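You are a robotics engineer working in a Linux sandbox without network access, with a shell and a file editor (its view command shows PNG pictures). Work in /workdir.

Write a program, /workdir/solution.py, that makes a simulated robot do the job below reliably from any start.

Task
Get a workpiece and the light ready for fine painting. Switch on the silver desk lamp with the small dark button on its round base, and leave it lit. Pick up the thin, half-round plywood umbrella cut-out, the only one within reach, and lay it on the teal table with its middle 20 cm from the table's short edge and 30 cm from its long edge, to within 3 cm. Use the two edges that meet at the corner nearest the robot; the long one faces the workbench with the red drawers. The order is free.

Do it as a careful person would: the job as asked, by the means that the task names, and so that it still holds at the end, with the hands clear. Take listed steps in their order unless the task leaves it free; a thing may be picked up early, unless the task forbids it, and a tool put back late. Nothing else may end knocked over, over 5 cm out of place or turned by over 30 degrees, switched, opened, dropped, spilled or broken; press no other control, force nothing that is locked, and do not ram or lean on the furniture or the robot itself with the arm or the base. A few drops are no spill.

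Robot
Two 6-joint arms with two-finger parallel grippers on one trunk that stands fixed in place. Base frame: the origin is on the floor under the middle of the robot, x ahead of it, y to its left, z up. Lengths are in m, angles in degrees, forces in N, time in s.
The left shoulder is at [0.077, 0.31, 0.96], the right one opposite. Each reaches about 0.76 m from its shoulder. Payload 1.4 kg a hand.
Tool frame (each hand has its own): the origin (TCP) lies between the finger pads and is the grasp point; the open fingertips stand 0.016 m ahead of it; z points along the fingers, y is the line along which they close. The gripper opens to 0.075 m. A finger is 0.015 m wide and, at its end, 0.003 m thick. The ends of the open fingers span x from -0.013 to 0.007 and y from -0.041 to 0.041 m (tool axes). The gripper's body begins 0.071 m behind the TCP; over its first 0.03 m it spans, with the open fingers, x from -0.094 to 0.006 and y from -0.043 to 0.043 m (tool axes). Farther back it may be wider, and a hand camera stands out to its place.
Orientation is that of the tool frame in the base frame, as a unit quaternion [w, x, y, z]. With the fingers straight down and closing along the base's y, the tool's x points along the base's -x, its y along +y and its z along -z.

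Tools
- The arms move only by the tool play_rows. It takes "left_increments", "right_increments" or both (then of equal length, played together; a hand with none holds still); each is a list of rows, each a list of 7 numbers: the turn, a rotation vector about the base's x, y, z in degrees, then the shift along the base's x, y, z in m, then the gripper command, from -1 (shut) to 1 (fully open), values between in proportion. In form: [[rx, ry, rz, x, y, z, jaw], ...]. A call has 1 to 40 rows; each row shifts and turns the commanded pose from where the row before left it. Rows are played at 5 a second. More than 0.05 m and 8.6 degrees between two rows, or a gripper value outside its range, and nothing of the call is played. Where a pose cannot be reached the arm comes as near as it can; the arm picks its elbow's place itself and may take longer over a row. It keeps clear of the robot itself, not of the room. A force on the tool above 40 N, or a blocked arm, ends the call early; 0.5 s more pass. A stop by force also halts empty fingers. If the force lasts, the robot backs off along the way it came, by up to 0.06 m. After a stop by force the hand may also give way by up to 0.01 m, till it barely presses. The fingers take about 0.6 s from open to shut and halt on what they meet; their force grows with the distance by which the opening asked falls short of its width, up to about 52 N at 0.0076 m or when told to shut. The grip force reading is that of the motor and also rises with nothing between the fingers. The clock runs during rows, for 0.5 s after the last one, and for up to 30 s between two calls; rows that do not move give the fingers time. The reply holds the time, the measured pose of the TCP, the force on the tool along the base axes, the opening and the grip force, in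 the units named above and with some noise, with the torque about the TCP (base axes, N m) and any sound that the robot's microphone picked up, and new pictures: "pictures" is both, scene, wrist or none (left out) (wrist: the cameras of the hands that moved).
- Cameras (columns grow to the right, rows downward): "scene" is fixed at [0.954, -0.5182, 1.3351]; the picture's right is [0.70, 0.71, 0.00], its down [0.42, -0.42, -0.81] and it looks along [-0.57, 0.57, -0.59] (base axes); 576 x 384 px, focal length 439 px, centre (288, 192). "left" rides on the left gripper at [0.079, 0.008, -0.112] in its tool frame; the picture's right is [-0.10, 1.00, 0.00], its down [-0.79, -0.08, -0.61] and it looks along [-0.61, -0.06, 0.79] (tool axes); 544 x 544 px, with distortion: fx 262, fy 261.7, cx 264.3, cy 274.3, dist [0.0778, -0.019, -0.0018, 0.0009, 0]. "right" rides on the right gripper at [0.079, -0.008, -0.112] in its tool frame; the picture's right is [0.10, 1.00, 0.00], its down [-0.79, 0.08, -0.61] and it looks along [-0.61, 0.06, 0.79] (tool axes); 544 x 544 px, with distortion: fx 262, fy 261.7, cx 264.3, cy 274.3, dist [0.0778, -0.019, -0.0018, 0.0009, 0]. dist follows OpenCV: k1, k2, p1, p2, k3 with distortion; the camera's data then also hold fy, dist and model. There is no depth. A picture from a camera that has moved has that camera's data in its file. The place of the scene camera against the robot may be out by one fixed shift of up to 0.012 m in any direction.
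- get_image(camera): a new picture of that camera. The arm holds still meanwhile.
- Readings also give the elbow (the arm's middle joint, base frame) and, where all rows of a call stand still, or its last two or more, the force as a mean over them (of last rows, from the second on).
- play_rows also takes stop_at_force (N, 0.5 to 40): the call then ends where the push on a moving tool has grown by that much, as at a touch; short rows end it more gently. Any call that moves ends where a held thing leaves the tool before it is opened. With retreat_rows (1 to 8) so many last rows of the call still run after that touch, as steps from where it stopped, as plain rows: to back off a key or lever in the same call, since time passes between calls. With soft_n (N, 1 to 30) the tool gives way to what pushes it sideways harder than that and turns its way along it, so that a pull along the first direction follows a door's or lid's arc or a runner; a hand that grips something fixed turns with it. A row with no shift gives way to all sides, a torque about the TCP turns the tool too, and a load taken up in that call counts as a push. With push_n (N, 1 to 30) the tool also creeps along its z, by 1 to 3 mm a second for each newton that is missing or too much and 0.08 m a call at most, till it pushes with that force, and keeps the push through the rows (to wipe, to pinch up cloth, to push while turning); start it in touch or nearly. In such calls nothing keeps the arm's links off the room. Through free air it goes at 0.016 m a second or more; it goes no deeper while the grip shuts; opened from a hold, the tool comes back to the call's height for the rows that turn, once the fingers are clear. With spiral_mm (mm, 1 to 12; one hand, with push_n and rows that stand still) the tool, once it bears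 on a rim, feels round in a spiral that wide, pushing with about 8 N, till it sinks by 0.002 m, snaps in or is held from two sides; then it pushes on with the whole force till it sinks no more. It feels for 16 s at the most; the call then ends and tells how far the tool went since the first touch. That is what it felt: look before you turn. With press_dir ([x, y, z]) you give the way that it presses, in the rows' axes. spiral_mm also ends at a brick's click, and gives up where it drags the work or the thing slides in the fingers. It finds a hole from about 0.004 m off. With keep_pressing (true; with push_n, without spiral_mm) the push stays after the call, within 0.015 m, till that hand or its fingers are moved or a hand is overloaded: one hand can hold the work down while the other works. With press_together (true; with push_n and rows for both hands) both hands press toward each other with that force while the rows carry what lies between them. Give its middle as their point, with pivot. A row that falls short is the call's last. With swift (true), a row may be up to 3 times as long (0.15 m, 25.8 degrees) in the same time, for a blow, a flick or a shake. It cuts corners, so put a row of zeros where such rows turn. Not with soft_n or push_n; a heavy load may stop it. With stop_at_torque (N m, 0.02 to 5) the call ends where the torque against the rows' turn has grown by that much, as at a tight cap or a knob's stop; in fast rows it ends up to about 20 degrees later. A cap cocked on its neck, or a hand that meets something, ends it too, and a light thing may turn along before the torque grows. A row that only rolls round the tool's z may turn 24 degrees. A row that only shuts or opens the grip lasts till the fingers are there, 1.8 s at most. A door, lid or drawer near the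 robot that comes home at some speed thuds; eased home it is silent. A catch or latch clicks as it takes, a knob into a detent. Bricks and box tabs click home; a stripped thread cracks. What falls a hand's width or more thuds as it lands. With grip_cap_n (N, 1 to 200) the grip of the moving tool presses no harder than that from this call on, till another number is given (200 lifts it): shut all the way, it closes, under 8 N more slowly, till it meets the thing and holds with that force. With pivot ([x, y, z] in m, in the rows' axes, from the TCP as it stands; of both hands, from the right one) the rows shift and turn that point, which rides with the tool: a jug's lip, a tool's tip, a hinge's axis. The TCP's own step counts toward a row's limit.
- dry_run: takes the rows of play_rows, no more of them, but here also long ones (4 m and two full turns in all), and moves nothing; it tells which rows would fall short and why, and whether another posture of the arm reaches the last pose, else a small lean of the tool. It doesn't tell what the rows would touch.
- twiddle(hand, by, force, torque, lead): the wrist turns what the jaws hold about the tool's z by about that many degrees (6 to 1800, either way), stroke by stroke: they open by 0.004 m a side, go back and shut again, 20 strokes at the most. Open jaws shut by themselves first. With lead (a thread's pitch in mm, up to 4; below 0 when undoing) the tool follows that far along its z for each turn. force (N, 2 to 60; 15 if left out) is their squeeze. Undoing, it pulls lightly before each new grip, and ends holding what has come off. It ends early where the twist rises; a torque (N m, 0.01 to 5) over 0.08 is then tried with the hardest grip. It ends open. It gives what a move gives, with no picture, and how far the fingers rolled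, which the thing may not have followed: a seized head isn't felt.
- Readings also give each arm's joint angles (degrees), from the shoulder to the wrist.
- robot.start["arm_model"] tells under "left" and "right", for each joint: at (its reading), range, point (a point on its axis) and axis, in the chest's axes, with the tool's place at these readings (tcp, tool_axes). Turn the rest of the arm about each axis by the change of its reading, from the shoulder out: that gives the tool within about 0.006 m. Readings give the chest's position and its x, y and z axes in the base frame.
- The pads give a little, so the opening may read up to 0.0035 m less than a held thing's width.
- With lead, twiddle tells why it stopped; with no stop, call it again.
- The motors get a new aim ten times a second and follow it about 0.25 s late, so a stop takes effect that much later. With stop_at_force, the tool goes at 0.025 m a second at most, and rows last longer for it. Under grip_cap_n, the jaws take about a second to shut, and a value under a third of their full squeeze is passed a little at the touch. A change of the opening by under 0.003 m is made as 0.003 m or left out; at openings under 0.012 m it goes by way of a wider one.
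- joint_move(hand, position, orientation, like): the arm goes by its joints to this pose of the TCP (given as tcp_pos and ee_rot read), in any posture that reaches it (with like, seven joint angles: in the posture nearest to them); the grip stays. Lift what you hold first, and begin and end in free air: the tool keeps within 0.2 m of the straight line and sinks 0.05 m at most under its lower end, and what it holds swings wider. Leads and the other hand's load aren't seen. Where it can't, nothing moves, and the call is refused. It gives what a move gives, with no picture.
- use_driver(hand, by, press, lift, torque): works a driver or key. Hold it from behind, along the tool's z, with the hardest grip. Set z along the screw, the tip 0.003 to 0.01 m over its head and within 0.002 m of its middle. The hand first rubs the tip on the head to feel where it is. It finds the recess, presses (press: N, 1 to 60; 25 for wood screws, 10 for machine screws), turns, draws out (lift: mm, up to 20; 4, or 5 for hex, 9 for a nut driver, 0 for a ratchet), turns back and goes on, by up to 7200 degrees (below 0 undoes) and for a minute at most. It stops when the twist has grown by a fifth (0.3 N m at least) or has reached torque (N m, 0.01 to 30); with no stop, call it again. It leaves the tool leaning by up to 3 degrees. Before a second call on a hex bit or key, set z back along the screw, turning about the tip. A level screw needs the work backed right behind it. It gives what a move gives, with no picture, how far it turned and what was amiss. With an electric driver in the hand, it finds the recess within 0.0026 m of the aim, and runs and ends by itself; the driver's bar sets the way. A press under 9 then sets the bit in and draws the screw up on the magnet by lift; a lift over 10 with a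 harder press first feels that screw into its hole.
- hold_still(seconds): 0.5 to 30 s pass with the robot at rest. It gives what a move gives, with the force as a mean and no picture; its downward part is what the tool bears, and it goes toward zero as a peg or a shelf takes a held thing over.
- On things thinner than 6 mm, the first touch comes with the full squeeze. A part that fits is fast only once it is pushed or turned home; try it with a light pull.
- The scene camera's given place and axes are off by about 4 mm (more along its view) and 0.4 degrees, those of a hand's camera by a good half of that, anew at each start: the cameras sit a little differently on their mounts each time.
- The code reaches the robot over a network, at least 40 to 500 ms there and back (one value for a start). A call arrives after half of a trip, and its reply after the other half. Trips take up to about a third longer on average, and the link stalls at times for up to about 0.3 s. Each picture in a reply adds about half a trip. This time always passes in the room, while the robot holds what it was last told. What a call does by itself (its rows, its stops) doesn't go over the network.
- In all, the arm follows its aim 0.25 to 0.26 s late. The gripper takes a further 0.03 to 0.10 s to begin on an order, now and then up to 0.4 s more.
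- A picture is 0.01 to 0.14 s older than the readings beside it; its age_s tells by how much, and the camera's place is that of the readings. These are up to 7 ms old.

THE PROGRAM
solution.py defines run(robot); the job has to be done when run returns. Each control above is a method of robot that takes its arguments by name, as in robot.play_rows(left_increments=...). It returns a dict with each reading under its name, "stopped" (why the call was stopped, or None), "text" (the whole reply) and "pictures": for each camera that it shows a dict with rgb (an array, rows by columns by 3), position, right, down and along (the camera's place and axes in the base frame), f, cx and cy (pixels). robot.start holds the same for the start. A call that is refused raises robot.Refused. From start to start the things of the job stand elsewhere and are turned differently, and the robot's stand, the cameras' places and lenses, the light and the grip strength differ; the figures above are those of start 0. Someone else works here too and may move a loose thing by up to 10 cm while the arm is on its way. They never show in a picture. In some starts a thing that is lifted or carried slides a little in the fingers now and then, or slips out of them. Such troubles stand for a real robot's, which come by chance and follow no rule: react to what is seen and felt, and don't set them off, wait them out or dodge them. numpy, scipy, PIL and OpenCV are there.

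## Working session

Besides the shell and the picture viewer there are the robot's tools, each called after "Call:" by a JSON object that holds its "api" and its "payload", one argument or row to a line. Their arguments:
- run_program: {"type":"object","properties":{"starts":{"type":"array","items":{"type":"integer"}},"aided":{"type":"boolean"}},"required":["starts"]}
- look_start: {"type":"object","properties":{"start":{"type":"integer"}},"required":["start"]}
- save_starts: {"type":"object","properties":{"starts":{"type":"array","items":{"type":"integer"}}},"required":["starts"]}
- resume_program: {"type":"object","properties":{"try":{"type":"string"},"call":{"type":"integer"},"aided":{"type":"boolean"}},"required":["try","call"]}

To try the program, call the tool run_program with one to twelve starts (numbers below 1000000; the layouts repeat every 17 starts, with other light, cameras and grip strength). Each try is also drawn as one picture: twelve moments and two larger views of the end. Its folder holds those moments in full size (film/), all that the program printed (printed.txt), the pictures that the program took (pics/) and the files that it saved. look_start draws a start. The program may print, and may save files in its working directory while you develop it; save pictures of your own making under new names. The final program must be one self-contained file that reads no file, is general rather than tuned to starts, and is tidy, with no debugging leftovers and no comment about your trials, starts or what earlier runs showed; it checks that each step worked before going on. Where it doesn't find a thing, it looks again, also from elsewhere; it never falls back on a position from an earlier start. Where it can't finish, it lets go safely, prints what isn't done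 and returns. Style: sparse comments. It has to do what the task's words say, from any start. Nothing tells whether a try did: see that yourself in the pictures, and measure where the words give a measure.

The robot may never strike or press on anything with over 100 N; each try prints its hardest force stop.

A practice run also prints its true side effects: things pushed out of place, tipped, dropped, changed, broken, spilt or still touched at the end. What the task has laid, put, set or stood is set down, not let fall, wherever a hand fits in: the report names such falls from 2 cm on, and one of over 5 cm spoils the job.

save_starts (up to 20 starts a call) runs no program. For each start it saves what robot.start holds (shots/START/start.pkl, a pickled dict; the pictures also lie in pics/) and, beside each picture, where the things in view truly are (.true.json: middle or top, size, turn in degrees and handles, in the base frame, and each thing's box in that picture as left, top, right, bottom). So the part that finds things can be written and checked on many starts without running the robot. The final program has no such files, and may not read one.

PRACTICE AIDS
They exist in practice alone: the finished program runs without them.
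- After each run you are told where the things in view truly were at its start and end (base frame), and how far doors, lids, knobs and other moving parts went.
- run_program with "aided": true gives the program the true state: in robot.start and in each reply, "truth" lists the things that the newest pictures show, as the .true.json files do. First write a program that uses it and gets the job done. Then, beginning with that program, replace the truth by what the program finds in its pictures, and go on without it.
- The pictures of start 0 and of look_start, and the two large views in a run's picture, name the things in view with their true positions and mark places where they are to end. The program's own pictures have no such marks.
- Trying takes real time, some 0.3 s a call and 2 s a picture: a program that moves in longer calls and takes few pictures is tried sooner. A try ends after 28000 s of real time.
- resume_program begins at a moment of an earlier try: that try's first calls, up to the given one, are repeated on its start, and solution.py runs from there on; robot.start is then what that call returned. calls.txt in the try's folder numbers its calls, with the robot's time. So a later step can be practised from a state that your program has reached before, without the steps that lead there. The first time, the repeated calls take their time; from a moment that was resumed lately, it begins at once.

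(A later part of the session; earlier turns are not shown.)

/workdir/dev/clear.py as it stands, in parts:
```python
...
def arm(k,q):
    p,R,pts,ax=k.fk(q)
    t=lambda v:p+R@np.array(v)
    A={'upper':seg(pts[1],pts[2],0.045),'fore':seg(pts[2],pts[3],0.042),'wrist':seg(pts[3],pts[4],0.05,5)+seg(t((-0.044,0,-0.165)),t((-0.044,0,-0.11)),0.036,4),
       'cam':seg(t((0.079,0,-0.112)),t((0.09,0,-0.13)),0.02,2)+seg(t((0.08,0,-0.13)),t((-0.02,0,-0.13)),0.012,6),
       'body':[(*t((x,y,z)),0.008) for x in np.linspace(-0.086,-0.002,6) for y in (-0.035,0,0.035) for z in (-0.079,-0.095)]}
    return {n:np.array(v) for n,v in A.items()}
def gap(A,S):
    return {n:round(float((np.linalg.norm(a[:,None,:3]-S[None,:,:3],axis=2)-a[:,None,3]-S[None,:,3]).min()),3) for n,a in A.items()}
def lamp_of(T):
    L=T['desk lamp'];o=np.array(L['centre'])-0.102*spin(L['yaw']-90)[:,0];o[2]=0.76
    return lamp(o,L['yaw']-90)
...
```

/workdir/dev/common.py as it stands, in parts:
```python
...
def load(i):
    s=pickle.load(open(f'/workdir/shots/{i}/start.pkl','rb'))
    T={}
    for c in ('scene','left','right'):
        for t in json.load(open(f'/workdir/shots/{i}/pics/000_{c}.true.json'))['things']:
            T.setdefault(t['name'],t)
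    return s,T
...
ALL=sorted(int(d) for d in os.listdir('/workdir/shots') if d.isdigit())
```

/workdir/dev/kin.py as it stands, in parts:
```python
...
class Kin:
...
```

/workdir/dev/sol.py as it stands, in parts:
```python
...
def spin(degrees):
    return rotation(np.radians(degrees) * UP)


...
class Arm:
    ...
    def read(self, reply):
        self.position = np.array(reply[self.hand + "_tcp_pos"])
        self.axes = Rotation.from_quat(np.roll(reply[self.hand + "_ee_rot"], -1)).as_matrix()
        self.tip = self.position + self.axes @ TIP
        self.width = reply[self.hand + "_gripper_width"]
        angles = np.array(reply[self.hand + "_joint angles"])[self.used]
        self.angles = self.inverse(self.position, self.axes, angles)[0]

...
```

Call:
{"api": "run_program", "payload": {
  "starts": [224,225,226,227,228,229,230,231,232,233,234,235],
  "aided": true
}}

```text
start 224: the program ran to its end; ended at 92 s after 51 calls; force stops 0; side effects: none; picture: runs/030_start224/film.png
truly, at the start (base frame, m): desk lamp switch middle [0.368, 0.108, 0.782], slid to -0.0 (shut 0.0, open 0.002); wooden umbrella middle [0.6, -0.154, 0.761], turned 45.0 degrees; craft table middle [1.461, 0.377, 0.739], turned 45.0 degrees; desk lamp middle [0.431, 0.05, 0.988], turned 80.0 degrees; desk lamp cord middle [0.511, 0.241, 0.768]; desk lamp plug middle [0.588, 0.331, 0.845], turned 45.0 degrees; water jug middle [0.778, 0.042, 0.865], turned -115.0 degrees
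truly, at the end (base frame, m): desk lamp switch middle [0.368, 0.108, 0.782], slid to -0.0 (shut 0.0, open 0.002); wooden umbrella middle [0.549, -0.002, 0.761], turned 45.0 degrees; craft table middle [1.461, 0.377, 0.739], turned 45.0 degrees; desk lamp middle [0.431, 0.05, 0.988], turned 80.0 degrees; desk lamp cord middle [0.511, 0.241, 0.768]; desk lamp plug middle [0.588, 0.331, 0.845], turned 45.0 degrees; art brush middle [0.747, -0.149, 0.853], turned 43.0 degrees; art brush middle [0.756, -0.158, 0.853], turned 47.0 degrees; brush pot middle [0.764, -0.142, 0.818], turned 45.0 degrees; ink pad middle [0.707, -0.283, 0.768], turned 45.0 degrees; glue bottle middle [0.785, 0.219, 0.847], turned 55.0 degrees; water jug middle [0.778, 0.042, 0.865], turned -115.0 degrees
truly, parts that move: desk lamp switch slides from 0 (shut) to 2 (open) mm: -0 at the start, -0 to 1.9 on the way, -0 at the end
The cut-out lies 18.5 cm from the short edge and 29.6 cm from the long edge.
The lamp is lit.

start 225: the program ran to its end; ended at 73 s after 32 calls; force stops 0; side effects: desk lamp is still touched; picture: runs/030_start225/film.png
truly, at the start (base frame, m): desk lamp switch middle [0.368, 0.108, 0.782], slid to -0.0 (shut 0.0, open 0.002); wooden umbrella middle [0.592, -0.17, 0.761], turned 45.0 degrees; craft table middle [1.461, 0.377, 0.739], turned 45.0 degrees; desk lamp middle [0.431, 0.05, 0.988], turned 80.0 degrees; desk lamp cord middle [0.511, 0.241, 0.768]; art brush middle [0.747, -0.149, 0.853], turned 44.0 degrees; art brush middle [0.756, -0.158, 0.853], turned 46.0 degrees; ink pad middle [0.707, -0.283, 0.768], turned 45.0 degrees; brush pot middle [0.764, -0.142, 0.818], turned 45.0 degrees; desk lamp plug middle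 [0.588, 0.331, 0.845], turned 45.0 degrees
truly, at the end (base frame, m): desk lamp switch middle [0.368, 0.113, 0.786], slid to -0.0 (shut 0.0, open 0.002); wooden umbrella middle [0.564, 0.008, 0.761], turned 43.0 degrees; craft table middle [1.461, 0.377, 0.739], turned 45.0 degrees; desk lamp middle [0.441, 0.082, 0.995], turned 79.0 degrees; art brush middle [0.747, -0.149, 0.853], turned 43.0 degrees; art brush middle [0.756, -0.158, 0.853], turned 47.0 degrees; desk lamp cord middle [0.512, 0.241, 0.768]; brush pot middle [0.764, -0.142, 0.818], turned 45.0 degrees; ink pad middle [0.707, -0.283, 0.768], turned 45.0 degrees; desk lamp plug middle [0.588, 0.331, 0.845], turned 45.0 degrees
truly, parts that move: desk lamp switch slides from 0 (shut) to 2 (open) mm: -0 at the start, -0 to -0 on the way, -0 at the end
The cut-out lies 20.3 cm from the short edge and 29.9 cm from the long edge.
Not done: the lamp, since the left hand is held up.

start 226: the program ran to its end; ended at 88 s after 51 calls; force stops 0; side effects: none; picture: runs/030_start226/film.png
truly, at the start (base frame, m): desk lamp switch middle [0.332, 0.144, 0.782], slid to -0.0 (shut 0.0, open 0.002); wooden umbrella middle [0.559, -0.127, 0.761], turned 45.0 degrees; craft table middle [1.426, 0.413, 0.739], turned 45.0 degrees; desk lamp middle [0.395, 0.085, 0.988], turned 80.0 degrees; desk lamp cord middle [0.475, 0.277, 0.768]; desk lamp plug middle [0.553, 0.366, 0.845], turned 45.0 degrees; water jug middle [0.742, 0.078, 0.865], turned -115.0 degrees; glue bottle middle [0.75, 0.255, 0.847], turned 55.0 degrees; art brush middle [0.712, -0.114, 0.853], turned 44.0 degrees; art brush middle [0.721, -0.123, 0.853], turned 46.0 degrees; ball of twine middle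 [0.728, 0.417, 0.795], turned 45.0 degrees; brush pot middle [0.728, -0.106, 0.818], turned 45.0 degrees; ink pad middle [0.672, -0.248, 0.768], turned 45.0 degrees
truly, at the end (base frame, m): desk lamp switch middle [0.332, 0.144, 0.782], slid to -0.0 (shut 0.0, open 0.002); wooden umbrella middle [0.542, 0.047, 0.761], turned 47.0 degrees; craft table middle [1.426, 0.413, 0.739], turned 45.0 degrees; desk lamp middle [0.395, 0.085, 0.988], turned 80.0 degrees; desk lamp cord middle [0.475, 0.277, 0.768]; desk lamp plug middle [0.553, 0.366, 0.845], turned 45.0 degrees; art brush middle [0.712, -0.114, 0.853], turned 43.0 degrees; art brush middle [0.721, -0.123, 0.853], turned 47.0 degrees; brush pot middle [0.728, -0.106, 0.818], turned 45.0 degrees; ink pad middle [0.672, -0.248, 0.768], turned 45.0 degrees; glue bottle middle [0.75, 0.255, 0.847], turned 55.0 degrees; water jug middle [0.742, 0.078, 0.865], turned -115.0 degrees; ball of twine middle [0.728, 0.417, 0.795], turned 45.0 degrees
truly, parts that move: desk lamp switch slides from 0 (shut) to 2 (open) mm: -0 at the start, -0 to 1 on the way, -0 at the end
The cut-out lies 21.4 cm from the short edge and 30.6 cm from the long edge.
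The lamp is lit.

start 227: the program ran to its end; ended at 110 s after 66 calls; force stops 0; side effects: none; picture: runs/030_start227/film.png
truly, at the start (base frame, m): desk lamp switch middle [0.333, 0.143, 0.782], slid to -0.0 (shut 0.0, open 0.002); wooden umbrella middle [0.593, -0.103, 0.761], turned 45.0 degrees; craft table middle [1.426, 0.413, 0.739], turned 45.0 degrees; desk lamp cord middle [0.475, 0.277, 0.768]; desk lamp plug middle [0.553, 0.366, 0.845], turned 45.0 degrees; desk lamp middle [0.395, 0.085, 0.988], turned 80.0 degrees; art brush middle [0.712, -0.114, 0.853], turned 44.0 degrees; art brush middle [0.721, -0.123, 0.853], turned 46.0 degrees; glue bottle middle [0.75, 0.254, 0.847], turned 55.0 degrees; ball of twine middle [0.728, 0.417, 0.795], turned 45.0 degrees; ink pad middle [0.672, -0.248, 0.768], turned 45.0 degrees; brush pot middle [0.728, -0.106, 0.818], turned 45.0 degrees; water jug middle [0.742, 0.078, 0.865], turned -115.0 degrees
truly, at the end (base frame, m): desk lamp switch middle [0.333, 0.143, 0.782], slid to -0.0 (shut 0.0, open 0.002); wooden umbrella middle [0.532, 0.05, 0.761], turned 45.0 degrees; craft table middle [1.426, 0.413, 0.739], turned 45.0 degrees; desk lamp middle [0.395, 0.085, 0.988], turned 80.0 degrees; desk lamp cord middle [0.475, 0.277, 0.768]; desk lamp plug middle [0.553, 0.366, 0.845], turned 45.0 degrees; art brush middle [0.712, -0.114, 0.853], turned 43.0 degrees; art brush middle [0.721, -0.123, 0.853], turned 47.0 degrees; brush pot middle [0.728, -0.106, 0.818], turned 45.0 degrees; ink pad middle [0.672, -0.248, 0.768], turned 45.0 degrees; glue bottle middle [0.75, 0.254, 0.847], turned 55.0 degrees; water jug middle [0.742, 0.078, 0.865], turned -115.0 degrees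; ball of twine middle [0.728, 0.417, 0.795], turned 45.0 degrees
truly, parts that move: desk lamp switch slides from 0 (shut) to 2 (open) mm: -0 at the start, -0 to 0.7 on the way, -0 at the end
The cut-out lies 20.9 cm from the short edge and 29.6 cm from the long edge.
The lamp is lit.

start 228: the program ran to its end; ended at 93 s after 50 calls; force stops 0; side effects: none; picture: runs/030_start228/film.png
truly, at the start (base frame, m): desk lamp switch middle [0.368, 0.108, 0.782], slid to -0.0 (shut 0.0, open 0.002); wooden umbrella middle [0.597, -0.199, 0.761], turned 45.0 degrees; craft table middle [1.461, 0.377, 0.739], turned 45.0 degrees; desk lamp middle [0.431, 0.05, 0.988], turned 80.0 degrees; desk lamp cord middle [0.511, 0.241, 0.768]; desk lamp plug middle [0.588, 0.331, 0.845], turned 45.0 degrees; water jug middle [0.778, 0.042, 0.865], turned -115.0 degrees; glue bottle middle [0.785, 0.219, 0.847], turned 55.0 degrees; art brush middle [0.747, -0.149, 0.853], turned 44.0 degrees
truly, at the end (base frame, m): desk lamp switch middle [0.368, 0.108, 0.782], slid to -0.0 (shut 0.0, open 0.002); wooden umbrella middle [0.555, 0.007, 0.761], turned 42.0 degrees; craft table middle [1.461, 0.377, 0.739], turned 45.0 degrees; desk lamp middle [0.431, 0.05, 0.988], turned 80.0 degrees; desk lamp cord middle [0.511, 0.241, 0.768]; desk lamp plug middle [0.588, 0.331, 0.845], turned 45.0 degrees; art brush middle [0.747, -0.149, 0.853], turned 43.0 degrees; art brush middle [0.756, -0.158, 0.853], turned 47.0 degrees; brush pot middle [0.764, -0.142, 0.818], turned 45.0 degrees; ink pad middle [0.707, -0.283, 0.768], turned 45.0 degrees; glue bottle middle [0.785, 0.219, 0.847], turned 55.0 degrees; water jug middle [0.778, 0.042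, 0.865], turned -115.0 degrees; ball of twine middle [0.764, 0.382, 0.795], turned 45.0 degrees
truly, parts that move: desk lamp switch slides from 0 (shut) to 2 (open) mm: -0 at the start, -0 to 1.9 on the way, -0 at the end
The cut-out lies 19.5 cm from the short edge and 29.3 cm from the long edge.
The lamp is lit.

start 229: the program ran to its end; ended at 104 s after 51 calls; force stops 0; side effects: none; picture: runs/030_start229/film.png
truly, at the start (base frame, m): desk lamp switch middle [0.333, 0.143, 0.782], slid to -0.0 (shut 0.0, open 0.002); wooden umbrella middle [0.552, -0.163, 0.761], turned 45.0 degrees; craft table middle [1.426, 0.413, 0.739], turned 45.0 degrees; desk lamp middle [0.395, 0.085, 0.988], turned 80.0 degrees; desk lamp cord middle [0.475, 0.277, 0.768]; desk lamp plug middle [0.553, 0.366, 0.845], turned 45.0 degrees; art brush middle [0.712, -0.114, 0.853], turned 44.0 degrees; art brush middle [0.721, -0.123, 0.853], turned 46.0 degrees; glue bottle middle [0.75, 0.254, 0.847], turned 55.0 degrees; water jug middle [0.742, 0.078, 0.865], turned -115.0 degrees; ink pad middle [0.672, -0.248, 0.768], turned 45.0 degrees; brush pot middle [0.728, -0.106, 0.818], turned 45.0 degrees; ball of twine middle [0.728, 0.417, 0.795], turned 45.0 degrees
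truly, at the end (base frame, m): desk lamp switch middle [0.333, 0.143, 0.782], slid to -0.0 (shut 0.0, open 0.002); wooden umbrella middle [0.524, 0.046, 0.761], turned 45.0 degrees; craft table middle [1.426, 0.413, 0.739], turned 45.0 degrees; desk lamp middle [0.395, 0.085, 0.988], turned 80.0 degrees; desk lamp cord middle [0.475, 0.277, 0.768]; desk lamp plug middle [0.553, 0.366, 0.845], turned 45.0 degrees; art brush middle [0.712, -0.114, 0.853], turned 43.0 degrees; art brush middle [0.721, -0.123, 0.853], turned 47.0 degrees; brush pot middle [0.728, -0.106, 0.818], turned 45.0 degrees; ink pad middle [0.672, -0.248, 0.768], turned 45.0 degrees; glue bottle middle [0.75, 0.254, 0.847], turned 55.0 degrees; water jug middle [0.742, 0.078, 0.865], turned -115.0 degrees; ball of twine middle [0.728, 0.417, 0.795], turned 45.0 degrees
truly, parts that move: desk lamp switch slides from 0 (shut) to 2 (open) mm: -0 at the start, -0 to 1.1 on the way, -0 at the end
The cut-out lies 20.0 cm from the short edge and 29.4 cm from the long edge.
The lamp is lit.

start 230: the program ran to its end; ended at 88 s after 50 calls; force stops 0; side effects: none; picture: runs/030_start230/film.png
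truly, at the start (base frame, m): desk lamp switch middle [0.333, 0.143, 0.782], slid to -0.0 (shut 0.0, open 0.002); wooden umbrella middle [0.603, -0.082, 0.761], turned 45.0 degrees; craft table middle [1.426, 0.413, 0.739], turned 45.0 degrees; desk lamp middle [0.395, 0.085, 0.988], turned 80.0 degrees; desk lamp cord middle [0.475, 0.277, 0.768]; desk lamp plug middle [0.553, 0.366, 0.845], turned 45.0 degrees; art brush middle [0.712, -0.114, 0.853], turned 44.0 degrees; art brush middle [0.721, -0.123, 0.853], turned 46.0 degrees; glue bottle middle [0.75, 0.254, 0.847], turned 55.0 degrees; water jug middle [0.742, 0.078, 0.865], turned -115.0 degrees
truly, at the end (base frame, m): desk lamp switch middle [0.333, 0.143, 0.782], slid to -0.0 (shut 0.0, open 0.002); wooden umbrella middle [0.526, 0.039, 0.761], turned 43.0 degrees; craft table middle [1.426, 0.413, 0.739], turned 45.0 degrees; desk lamp middle [0.395, 0.085, 0.988], turned 80.0 degrees; desk lamp cord middle [0.475, 0.277, 0.768]; desk lamp plug middle [0.553, 0.366, 0.845], turned 45.0 degrees; art brush middle [0.712, -0.114, 0.853], turned 43.0 degrees; art brush middle [0.721, -0.123, 0.853], turned 47.0 degrees; brush pot middle [0.728, -0.106, 0.818], turned 45.0 degrees; ink pad middle [0.672, -0.248, 0.768], turned 45.0 degrees; glue bottle middle [0.75, 0.254, 0.847], turned 55.0 degrees; water jug middle [0.742, 0.078, 0.865], turned -115.0 degrees; ball of twine middle [0.728, 0.417, 0.795], turned 45.0 degrees
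truly, parts that move: desk lamp switch slides from 0 (shut) to 2 (open) mm: -0 at the start, -0 to 1.1 on the way, -0 at the end
The cut-out lies 19.7 cm from the short edge and 30.0 cm from the long edge.
The lamp is lit.

start 231: the program ran to its end; ended at 88 s after 50 calls; force stops 0; side effects: none; picture: runs/030_start231/film.png
truly, at the start (base frame, m): desk lamp switch middle [0.368, 0.037, 0.782], slid to -0.0 (shut 0.0, open 0.002); wooden umbrella middle [0.583, -0.261, 0.761], turned 45.0 degrees; craft table middle [1.461, 0.307, 0.739], turned 45.0 degrees; desk lamp middle [0.431, -0.021, 0.988], turned 80.0 degrees; desk lamp cord middle [0.511, 0.171, 0.768]; desk lamp plug middle [0.588, 0.26, 0.845], turned 45.0 degrees; water jug middle [0.778, -0.028, 0.865], turned -115.0 degrees; glue bottle middle [0.785, 0.148, 0.847], turned 55.0 degrees; art brush middle [0.747, -0.22, 0.853], turned 44.0 degrees
truly, at the end (base frame, m): desk lamp switch middle [0.368, 0.037, 0.782], slid to -0.0 (shut 0.0, open 0.002); wooden umbrella middle [0.562, -0.071, 0.761], turned 42.0 degrees; craft table middle [1.461, 0.307, 0.739], turned 45.0 degrees; desk lamp middle [0.431, -0.021, 0.988], turned 80.0 degrees; desk lamp cord middle [0.511, 0.171, 0.768]; desk lamp plug middle [0.588, 0.26, 0.845], turned 45.0 degrees; art brush middle [0.747, -0.22, 0.853], turned 43.0 degrees; art brush middle [0.756, -0.229, 0.853], turned 47.0 degrees; brush pot middle [0.764, -0.212, 0.818], turned 45.0 degrees; ink pad middle [0.707, -0.354, 0.768], turned 45.0 degrees; glue bottle middle [0.785, 0.148, 0.847], turned 55.0 degrees; water jug middle [0.778, -0.028, 0.865], turned -115.0 degrees; ball of twine middle [0.764, 0.311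, 0.795], turned 45.0 degrees
truly, parts that move: desk lamp switch slides from 0 (shut) to 2 (open) mm: -0 at the start, -0 to 1 on the way, -0 at the end
The cut-out lies 19.6 cm from the short edge and 30.4 cm from the long edge.
The lamp is lit.

start 232: the program ran to its end; ended at 90 s after 50 calls; force stops 0; side effects: none; picture: runs/030_start232/film.png
truly, at the start (base frame, m): desk lamp switch middle [0.333, 0.143, 0.782], slid to -0.0 (shut 0.0, open 0.002); wooden umbrella middle [0.569, -0.159, 0.761], turned 45.0 degrees; craft table middle [1.426, 0.413, 0.739], turned 45.0 degrees; desk lamp middle [0.395, 0.085, 0.988], turned 80.0 degrees; desk lamp cord middle [0.475, 0.277, 0.768]; desk lamp plug middle [0.553, 0.366, 0.845], turned 45.0 degrees; art brush middle [0.712, -0.114, 0.853], turned 44.0 degrees; art brush middle [0.721, -0.123, 0.853], turned 46.0 degrees; ink pad middle [0.672, -0.248, 0.768], turned 45.0 degrees; glue bottle middle [0.75, 0.254, 0.847], turned 55.0 degrees; water jug middle [0.742, 0.078, 0.865], turned -115.0 degrees; brush pot middle [0.728, -0.106, 0.818], turned 45.0 degrees; ball of twine middle [0.728, 0.417, 0.795], turned 45.0 degrees; rubber stamp middle [0.771, -0.347, 0.799], turned 45.0 degrees
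truly, at the end (base frame, m): desk lamp switch middle [0.333, 0.143, 0.782], slid to -0.0 (shut 0.0, open 0.002); wooden umbrella middle [0.518, 0.042, 0.761], turned 45.0 degrees; craft table middle [1.426, 0.413, 0.739], turned 45.0 degrees; desk lamp middle [0.395, 0.085, 0.988], turned 80.0 degrees; desk lamp cord middle [0.475, 0.277, 0.768]; desk lamp plug middle [0.553, 0.366, 0.845], turned 45.0 degrees; art brush middle [0.712, -0.114, 0.853], turned 43.0 degrees; art brush middle [0.721, -0.123, 0.853], turned 47.0 degrees; brush pot middle [0.728, -0.106, 0.818], turned 45.0 degrees; ink pad middle [0.672, -0.248, 0.768], turned 45.0 degrees; glue bottle middle [0.75, 0.254, 0.847], turned 55.0 degrees; water jug middle [0.742, 0.078, 0.865], turned -115.0 degrees
truly, parts that move: desk lamp switch slides from 0 (shut) to 2 (open) mm: -0 at the start, -0 to 1.1 on the way, -0 at the end
The cut-out lies 19.4 cm from the short edge and 29.2 cm from the long edge.
The lamp is lit.

start 233: the program ran to its end; ended at 104 s after 49 calls; force stops 0; side effects: none; picture: runs/030_start233/film.png
truly, at the start (base frame, m): desk lamp switch middle [0.368, 0.108, 0.782], slid to -0.0 (shut 0.0, open 0.002); wooden umbrella middle [0.588, -0.187, 0.761], turned 45.0 degrees; craft table middle [1.461, 0.377, 0.739], turned 45.0 degrees; desk lamp middle [0.431, 0.05, 0.988], turned 80.0 degrees; desk lamp cord middle [0.511, 0.241, 0.768]; desk lamp plug middle [0.588, 0.331, 0.845], turned 45.0 degrees; glue bottle middle [0.785, 0.219, 0.847], turned 55.0 degrees; water jug middle [0.778, 0.042, 0.865], turned -115.0 degrees
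truly, at the end (base frame, m): desk lamp switch middle [0.368, 0.108, 0.782], slid to -0.0 (shut 0.0, open 0.002); wooden umbrella middle [0.552, -0.002, 0.761], turned 42.0 degrees; craft table middle [1.461, 0.377, 0.739], turned 45.0 degrees; desk lamp middle [0.431, 0.05, 0.988], turned 80.0 degrees; desk lamp cord middle [0.511, 0.241, 0.768]; desk lamp plug middle [0.588, 0.331, 0.845], turned 45.0 degrees; art brush middle [0.747, -0.149, 0.853], turned 43.0 degrees; art brush middle [0.756, -0.158, 0.853], turned 47.0 degrees; brush pot middle [0.764, -0.142, 0.818], turned 45.0 degrees; ink pad middle [0.707, -0.283, 0.768], turned 45.0 degrees; glue bottle middle [0.785, 0.219, 0.847], turned 55.0 degrees; water jug middle [0.778, 0.042, 0.865], turned -115.0 degrees; ball of twine middle [0.764, 0.382, 0.795], turned 45.0 degrees
truly, parts that move: desk lamp switch slides from 0 (shut) to 2 (open) mm: -0 at the start, -0 to 1.4 on the way, -0 at the end
The cut-out lies 18.7 cm from the short edge and 29.7 cm from the long edge.
The lamp is lit.

start 234: the program ran to its end; ended at 89 s after 49 calls; force stops 0; side effects: none; picture: runs/030_start234/film.png
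truly, at the start (base frame, m): desk lamp switch middle [0.403, 0.143, 0.782], slid to -0.0 (shut 0.0, open 0.002); wooden umbrella middle [0.643, -0.122, 0.761], turned 45.0 degrees; craft table middle [1.496, 0.413, 0.739], turned 45.0 degrees; desk lamp middle [0.466, 0.085, 0.988], turned 80.0 degrees; desk lamp cord middle [0.546, 0.277, 0.768]; desk lamp plug middle [0.624, 0.366, 0.845], turned 45.0 degrees
truly, at the end (base frame, m): desk lamp switch middle [0.403, 0.143, 0.782], slid to -0.0 (shut 0.0, open 0.002); wooden umbrella middle [0.602, 0.042, 0.761], turned 46.0 degrees; craft table middle [1.496, 0.413, 0.739], turned 45.0 degrees; desk lamp middle [0.466, 0.085, 0.988], turned 80.0 degrees; desk lamp cord middle [0.546, 0.277, 0.768]; desk lamp plug middle [0.624, 0.366, 0.845], turned 45.0 degrees; art brush middle [0.782, -0.114, 0.853], turned 43.0 degrees; art brush middle [0.791, -0.123, 0.853], turned 47.0 degrees; brush pot middle [0.799, -0.106, 0.818], turned 45.0 degrees; ink pad middle [0.743, -0.248, 0.768], turned 45.0 degrees; glue bottle middle [0.82, 0.254, 0.847], turned 55.0 degrees; water jug middle [0.813, 0.078, 0.865], turned -115.0 degrees; ball of twine middle [0.799, 0.417, 0.795], turned 45.0 degrees
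truly, parts that move: desk lamp switch slides from 0 (shut) to 2 (open) mm: -0 at the start, -0 to 1.6 on the way, -0 at the end
The cut-out lies 20.3 cm from the short edge and 30.1 cm from the long edge.
The lamp is lit.

start 235: the program ran to its end; ended at 84 s after 49 calls; force stops 0; side effects: none; picture: runs/030_start235/film.png
truly, at the start (base frame, m): desk lamp switch middle [0.368, 0.108, 0.782], slid to -0.0 (shut 0.0, open 0.002); wooden umbrella middle [0.576, -0.185, 0.761], turned 45.0 degrees; craft table middle [1.461, 0.377, 0.739], turned 45.0 degrees; desk lamp middle [0.431, 0.05, 0.988], turned 80.0 degrees; desk lamp cord middle [0.511, 0.241, 0.768]; desk lamp plug middle [0.588, 0.331, 0.845], turned 45.0 degrees; glue bottle middle [0.785, 0.219, 0.847], turned 55.0 degrees; water jug middle [0.778, 0.042, 0.865], turned -115.0 degrees
truly, at the end (base frame, m): desk lamp switch middle [0.368, 0.108, 0.782], slid to -0.0 (shut 0.0, open 0.002); wooden umbrella middle [0.561, 0.001, 0.761], turned 40.0 degrees; craft table middle [1.461, 0.377, 0.739], turned 45.0 degrees; desk lamp middle [0.431, 0.05, 0.988], turned 80.0 degrees; desk lamp cord middle [0.511, 0.241, 0.768]; desk lamp plug middle [0.588, 0.331, 0.845], turned 45.0 degrees; art brush middle [0.747, -0.149, 0.853], turned 43.0 degrees; art brush middle [0.756, -0.158, 0.853], turned 47.0 degrees; brush pot middle [0.764, -0.142, 0.818], turned 45.0 degrees; ink pad middle [0.707, -0.283, 0.768], turned 45.0 degrees; glue bottle middle [0.785, 0.219, 0.847], turned 55.0 degrees; water jug middle [0.778, 0.042, 0.865], turned -115.0 degrees
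truly, parts that move: desk lamp switch slides from 0 (shut) to 2 (open) mm: -0 at the start, -0 to 1.3 on the way, -0 at the end
The cut-out lies 19.6 cm from the short edge and 30.2 cm from the long edge.
The lamp is lit.
```

```bash
cd /workdir; grep -h MISSING runs/030_*/log.txt | sort | uniq -c; tail -12 runs/030_start225/log.txt | cut -c1-200; python3 - <<'E'
import json,glob,pickle
print(pickle.load(open('/workdir/runs/030_start225/q.pkl','rb'))[0], pickle.load(open('/workdir/runs/030_start225/q.pkl','rb'))[-1])
print(open('/workdir/runs/030_start225/pics/000_left.json').read()[:200])
E
cat dev/clear.py
```

```text
     10 MISSING 0.00
      1 MISSING 0.01
      1 MISSING 0.03
      1 MISSING 0.11
   24 r at [128 300 58] err [1 -0 2] rot [ 0.  -0.4  0. ] F [-0.1, -0.9, -3.2] w 0.0200 sag [ 0.1  0.1 -0.3 -0.3  0.1  0.2] P 
   25 r at [130 298 51] err [1 -1 0] rot [ 0.3 -0.4  0.1] F [-0.4, -0.4, -3.1] w 0.0405 sag [ 0.1  0.1 -0.3 -0.3  0.1  0.2] P 
   26 r at [134 298 44] err [1 -1 1] rot [ 0.3 -0.3 -0.1] F [-0.4, -1.7, -0.7] w 0.0596 sag [ 0.1  0.1 -0.3 -0.3  0.1  0.2] P 
   27 r at [123 299 37] err [1 -0 1] rot [ 0.2 -0.4  0.1] F [5.4, 2.0, -3.0] w 0.0596 sag [ 0.1  0.1 -0.3 -0.3  0.1  0.2] P 
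   28 r at [98 298 36] err [1 -1 0] rot [-0.2 -0.1 -0.1] F [3.3, 2.3, -2.5] w 0.0596 sag [ 0.1  0.1 -0.3 -0.3  0.1  0.2] P 
WITHDRAW 
   29 r at [67 299 85] err [4 1 4] rot [ 0.3 -0.7 -0.3] F [5.0, 1.2, -1.9] w 0.0596 sag [ 0.   0.2 -0.1 -0.1 -0.  -0.1]  
SURVEY 
   30 r at [-30 301 191] err [-0 1 1] rot [-0.1 -0.2  0.2] F [1.2, -1.3, -1.8] w 0.0000 sag [ 0.1  0.3 -0.  -0.2 -0.   0.1]  
 LOOK 31 share [0.0, 0.8] edges [538, 69] True mid [203 299] y-2.4 TRUE [205 301 1] y-2.0 t0 skew [-0.1 -0.1 -2.5] dc [3 5 3]
PRINT The cut-out lies 20.3 cm from the short edge and 29.9 cm from the long edge.
PRINT Not done: the lamp, since the left hand is held up.
(0, [40.9, 11.6, 0.0, 80.9, 87.5, 89.7, 40.8], [19.5, 18.4, 0.0, 91.1, 70.4, 89.6, 19.5]) (32, [34.2, 3.7, 0.0, 89.0, 80.4, 86.9, 31.7], [20.3, 8.0, 0.0, 104.0, 44.1, 78.5, -24.5])
{"position": [0.1788, 0.0986, 1.1401], "right": [0.0998, 0.995, -0.0045], "down": [0.7888, -0.0763, 0.61], "along": [0.6066, -0.0644, -0.7924], "f": 262.0, "cx": 264.3, "cy": 274.3, "fy": 261.7, "dist
from common import *
from kin import *
from per import spin
def seg(a,b,r,n=14): return [(*(np.array(a)+(np.array(b)-np.array(a))*t),r) for t in np.linspace(0,1,n)]
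def lamp(o,yaw):
    S=seg((0,0,0.04),(-0.045,0,0.27),0.018,24)+seg((-0.045,0,0.27),(0.19,0,0.42),0.018,24)+seg((0.215,0,0.39),(0.215,0,0.44),0.033,4)
    for a in np.linspace(0,2*np.pi,24,endpoint=False):
        S+=seg((0.215+0.07*np.cos(a),0.07*np.sin(a),0.32),(0.215+0.03*np.cos(a),0.03*np.sin(a),0.40),0.005,4)
    S=np.array(S);S[:,:3]=S[:,:3]@spin(yaw).T+o;return S
def others(c):
    P=lambda u,w,z:c+u*U+w*W+[0,0,z]
    return {'pot':np.array(seg(P(0.239,0.547,0.02),P(0.239,0.547,0.1),0.04,5)),
            'brush':np.array(seg(P(0.24,0.545,0.01),P(0.2,0.53,0.184),0.012,8)),
            'jug':np.array(seg(P(0.38,0.428,0.03),P(0.38,0.428,0.18),0.07,6)+seg(P(0.30,0.40,0.06),P(0.29,0.39,0.17),0.012,6)),
            'socket':np.array(seg(P(0.45,0.06,0.04),P(0.45,0.06,0.09),0.06,3))}
def arm(k,q):
    p,R,pts,ax=k.fk(q)
    t=lambda v:p+R@np.array(v)
    A={'upper':seg(pts[1],pts[2],0.045),'fore':seg(pts[2],pts[3],0.042),'wrist':seg(pts[3],pts[4],0.05,5)+seg(t((-0.044,0,-0.165)),t((-0.044,0,-0.11)),0.036,4),
       'cam':seg(t((0.079,0,-0.112)),t((0.09,0,-0.13)),0.02,2)+seg(t((0.08,0,-0.13)),t((-0.02,0,-0.13)),0.012,6),
       'body':[(*t((x,y,z)),0.008) for x in np.linspace(-0.086,-0.002,6) for y in (-0.035,0,0.035) for z in (-0.079,-0.095)]}
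    return {n:np.array(v) for n,v in A.items()}
def gap(A,S):
    return {n:round(float((np.linalg.norm(a[:,None,:3]-S[None,:,:3],axis=2)-a[:,None,3]-S[None,:,3]).min()),3) for n,a in A.items()}
def lamp_of(T):
    L=T['desk lamp'];o=np.array(L['centre'])-0.102*spin(L['yaw']-90)[:,0];o[2]=0.76
    return lamp(o,L['yaw']-90)
if __name__=='__main__':
    for i in range(17):
        s,T=load(i);k=Kin(s,'left');g=gap(arm(k,k.at),lamp_of(T));k2=Kin(s,'right');g2=gap(arm(k2,k2.at),lamp_of(T))
        print(i,min(g,key=g.get),min(g.values()),'| R',min(g2,key=g2.get),min(g2.values()))
    D=[load(i) for i in (0,1,3,2,10)]
    for yaw in (-60,-40,-20):
      for tilt in (0,15,30):
        for roll in (-10,-20,-30):
          out=[]
          for s,T in D:
            k=Kin(s,'left');R=tool(yaw,tilt,roll);b=np.array(T['desk lamp switch']['handles'][0]);m=(9,)
            for h in (0,0.06):
                q,e=k.ik(b+[0,0,h]-R@[0,0,0.016],R);g=gap(arm(k,q),lamp_of(T))
                m=min(m,(min(g.values()) if e<1e-4 else -1,min(g,key=g.get)))
            out.append('%.3f %-5s'%m)
          print(yaw,tilt,roll,'tilt %.0f'%np.degrees(np.arccos(-R[2,2])),*out)
```

View /workdir/runs/030_start225/film.png

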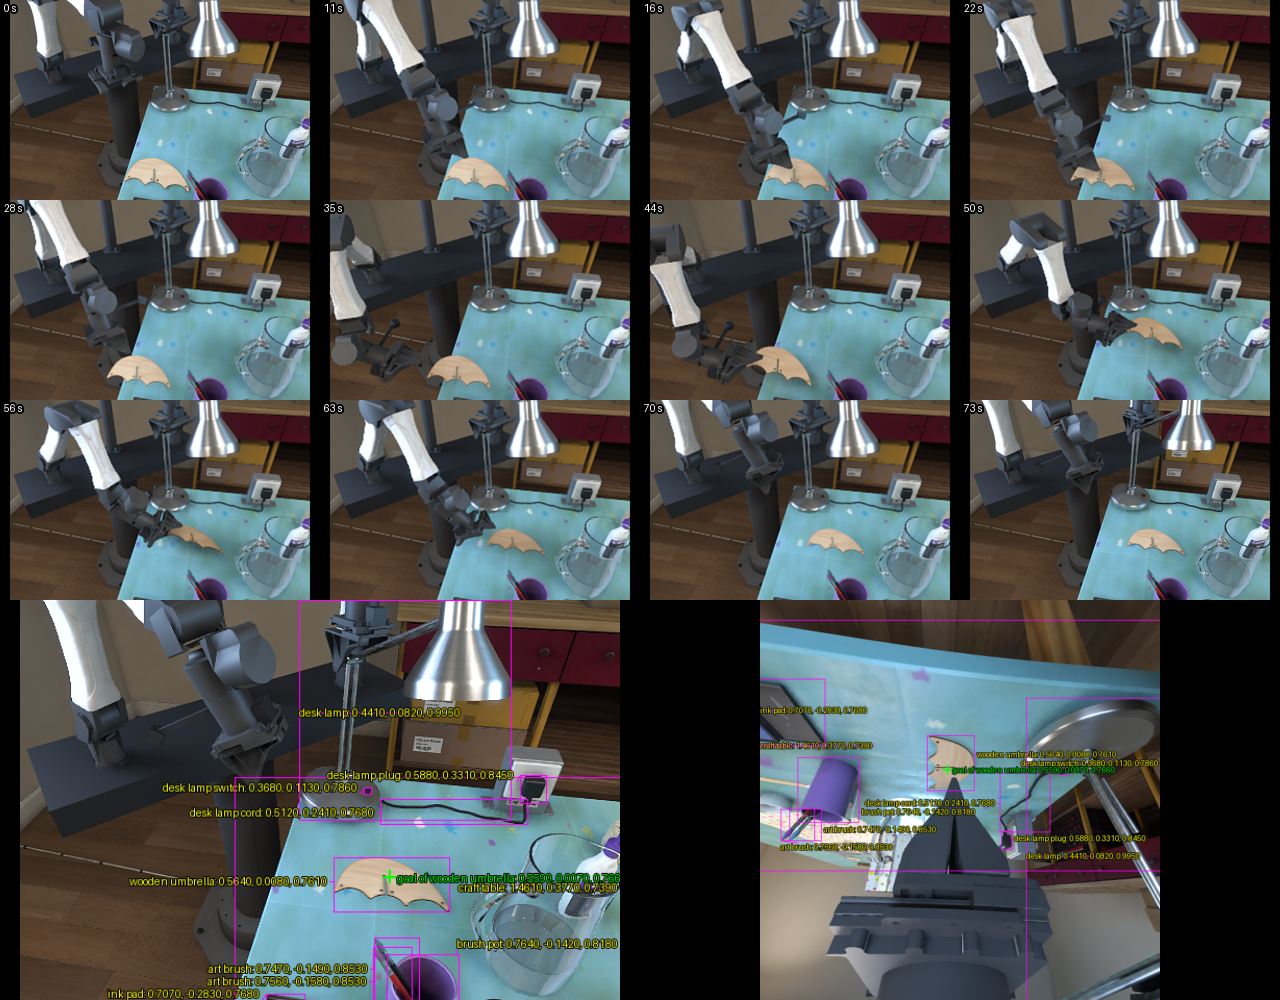

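```bash
cd /workdir; python3 - <<'E'
import cv2,numpy as np
d='runs/030_start225/'
a=cv2.imread(d+'pics/000_left.png');b=cv2.imread(d+'pics/000_scene.png')[0:190,230:430];b=cv2.resize(b,(573,544),interpolation=cv2.INTER_CUBIC)
c=cv2.imread(d+'pics/000_right.png')
cv2.imwrite('out/a.png',np.hstack([a,b,c]))
E
cd dev; python3 - <<'E'
from common import *
from clear import *
rows=[]
for i in ALL:
    s,T=load(i)
    if 'desk lamp' not in T: continue
    L=T['desk lamp'];o=np.array(L['centre'])-0.102*spin(L['yaw']-90)[:,0];o[2]=0.76
    el=o+spin(L['yaw']-90)@[-0.045,0,0.27]
    g=gap(arm(Kin(s,'left'),Kin(s,'left').at),lamp_of(T));g2=gap(arm(Kin(s,'right'),Kin(s,'right').at),lamp_of(T))
    rows.append((i,np.array(s['left_tcp_pos']),np.array(s['left_tcp_pos'])-el,min(g.values()),np.array(s['right_tcp_pos']),np.array(s['right_tcp_pos'])-el,min(g2.values())))
L=np.array([r[1] for r in rows]);R=np.array([r[4] for r in rows])
print(len(rows),'L',L.min(0),L.max(0),'R',R.min(0),R.max(0))
print('left, nearest the lamp elbow')
for r in sorted(rows,key=lambda r:r[2][1])[:16]: print(r[0],r[1].round(3),r[2].round(3),r[3])
print('right')
for r in sorted(rows,key=lambda r:-r[5][1])[:10]: print(r[0],r[4].round(3),r[5].round(3),r[6])
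print(np.sort(L[:,1]).round(2))
E
```

```text
97 L [0.2554 0.0807 0.8844] [0.4679 0.5263 1.0264] R [ 0.2513 -0.2408  0.9444] [ 0.3791 -0.0769  1.0254]
left, nearest the lamp elbow
150 [0.258 0.089 1.026] [-0.029  0.014 -0.004] 0.008
37 [0.373 0.123 0.945] [ 0.087  0.047 -0.085] -0.006
13 [0.36  0.165 0.946] [ 0.038  0.054 -0.084] -0.008
132 [0.358 0.166 0.945] [ 0.037  0.055 -0.085] -0.007
115 [0.359 0.166 0.946] [ 0.038  0.056 -0.084] -0.007
20 [0.369 0.135 0.945] [ 0.083  0.059 -0.085] 0.004
123 [0.37  0.137 0.946] [ 0.083  0.061 -0.085] 0.007
119 [0.305 0.137 1.018] [-0.051  0.062 -0.012] 0.026
6 [0.356 0.172 0.988] [ 0.105  0.062 -0.042] 0.011
1 [0.422 0.173 0.946] [ 0.101  0.063 -0.084] 0.005
136 [0.432 0.141 0.944] [ 0.076  0.065 -0.086] 0.012
109 [0.369 0.141 0.945] [ 0.083  0.066 -0.085] 0.009
156 [0.366 0.142 0.945] [ 0.08   0.066 -0.085] 0.011
4 [0.367 0.142 0.945] [ 0.081  0.067 -0.085] 0.012
143 [0.369 0.142 0.945] [ 0.083  0.067 -0.085] 0.01
34 [0.432 0.143 0.944] [ 0.075  0.068 -0.086] 0.014
right
122 [ 0.254 -0.1    1.016] [-0.032 -0.176 -0.014] 0.101
15 [ 0.26  -0.077  1.008] [ 0.009 -0.187 -0.022] 0.087
123 [ 0.313 -0.112  0.945] [ 0.027 -0.188 -0.085] 0.074
125 [ 0.26  -0.08   0.995] [ 0.009 -0.191 -0.035] 0.089
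131 [ 0.312 -0.117  1.001] [ 0.026 -0.192 -0.029] 0.092
32 [ 0.258 -0.083  1.006] [ 0.008 -0.193 -0.024] 0.092
140 [ 0.31  -0.119  0.945] [ 0.024 -0.194 -0.085] 0.081
145 [ 0.323 -0.085  0.945] [ 0.073 -0.195 -0.085] 0.046
26 [ 0.321 -0.088  0.968] [ 0.07  -0.199 -0.062] 0.06
126 [ 0.308 -0.127  0.987] [ 0.022 -0.202 -0.043] 0.099
[0.08 0.09 0.1  0.12 0.13 0.14 0.14 0.14 0.14 0.14 0.14 0.14 0.14 0.14 0.15 0.15 0.15 0.15 0.15 0.16 0.16 0.16 0.16 0.16 0.17 0.17 0.17 0.17 0.17 0.17 0.17 0.18 0.18 0.18 0.18 0.18 0.18 0.18 0.19
 0.19 0.19 0.19 0.19 0.19 0.19 0.19 0.19 0.19 0.19 0.19 0.19 0.19 0.19 0.19 0.2  0.2  0.2  0.2  0.2  0.2  0.2  0.21 0.21 0.22 0.23 0.3  0.3  0.3  0.3  0.3  0.3  0.3  0.3  0.3  0.3  0.3  0.3  0.3
 0.3  0.3  0.3  0.3  0.3  0.3  0.3  0.3  0.3  0.3  0.3  0.3  0.42 0.45 0.45 0.46 0.47 0.5  0.53]
```

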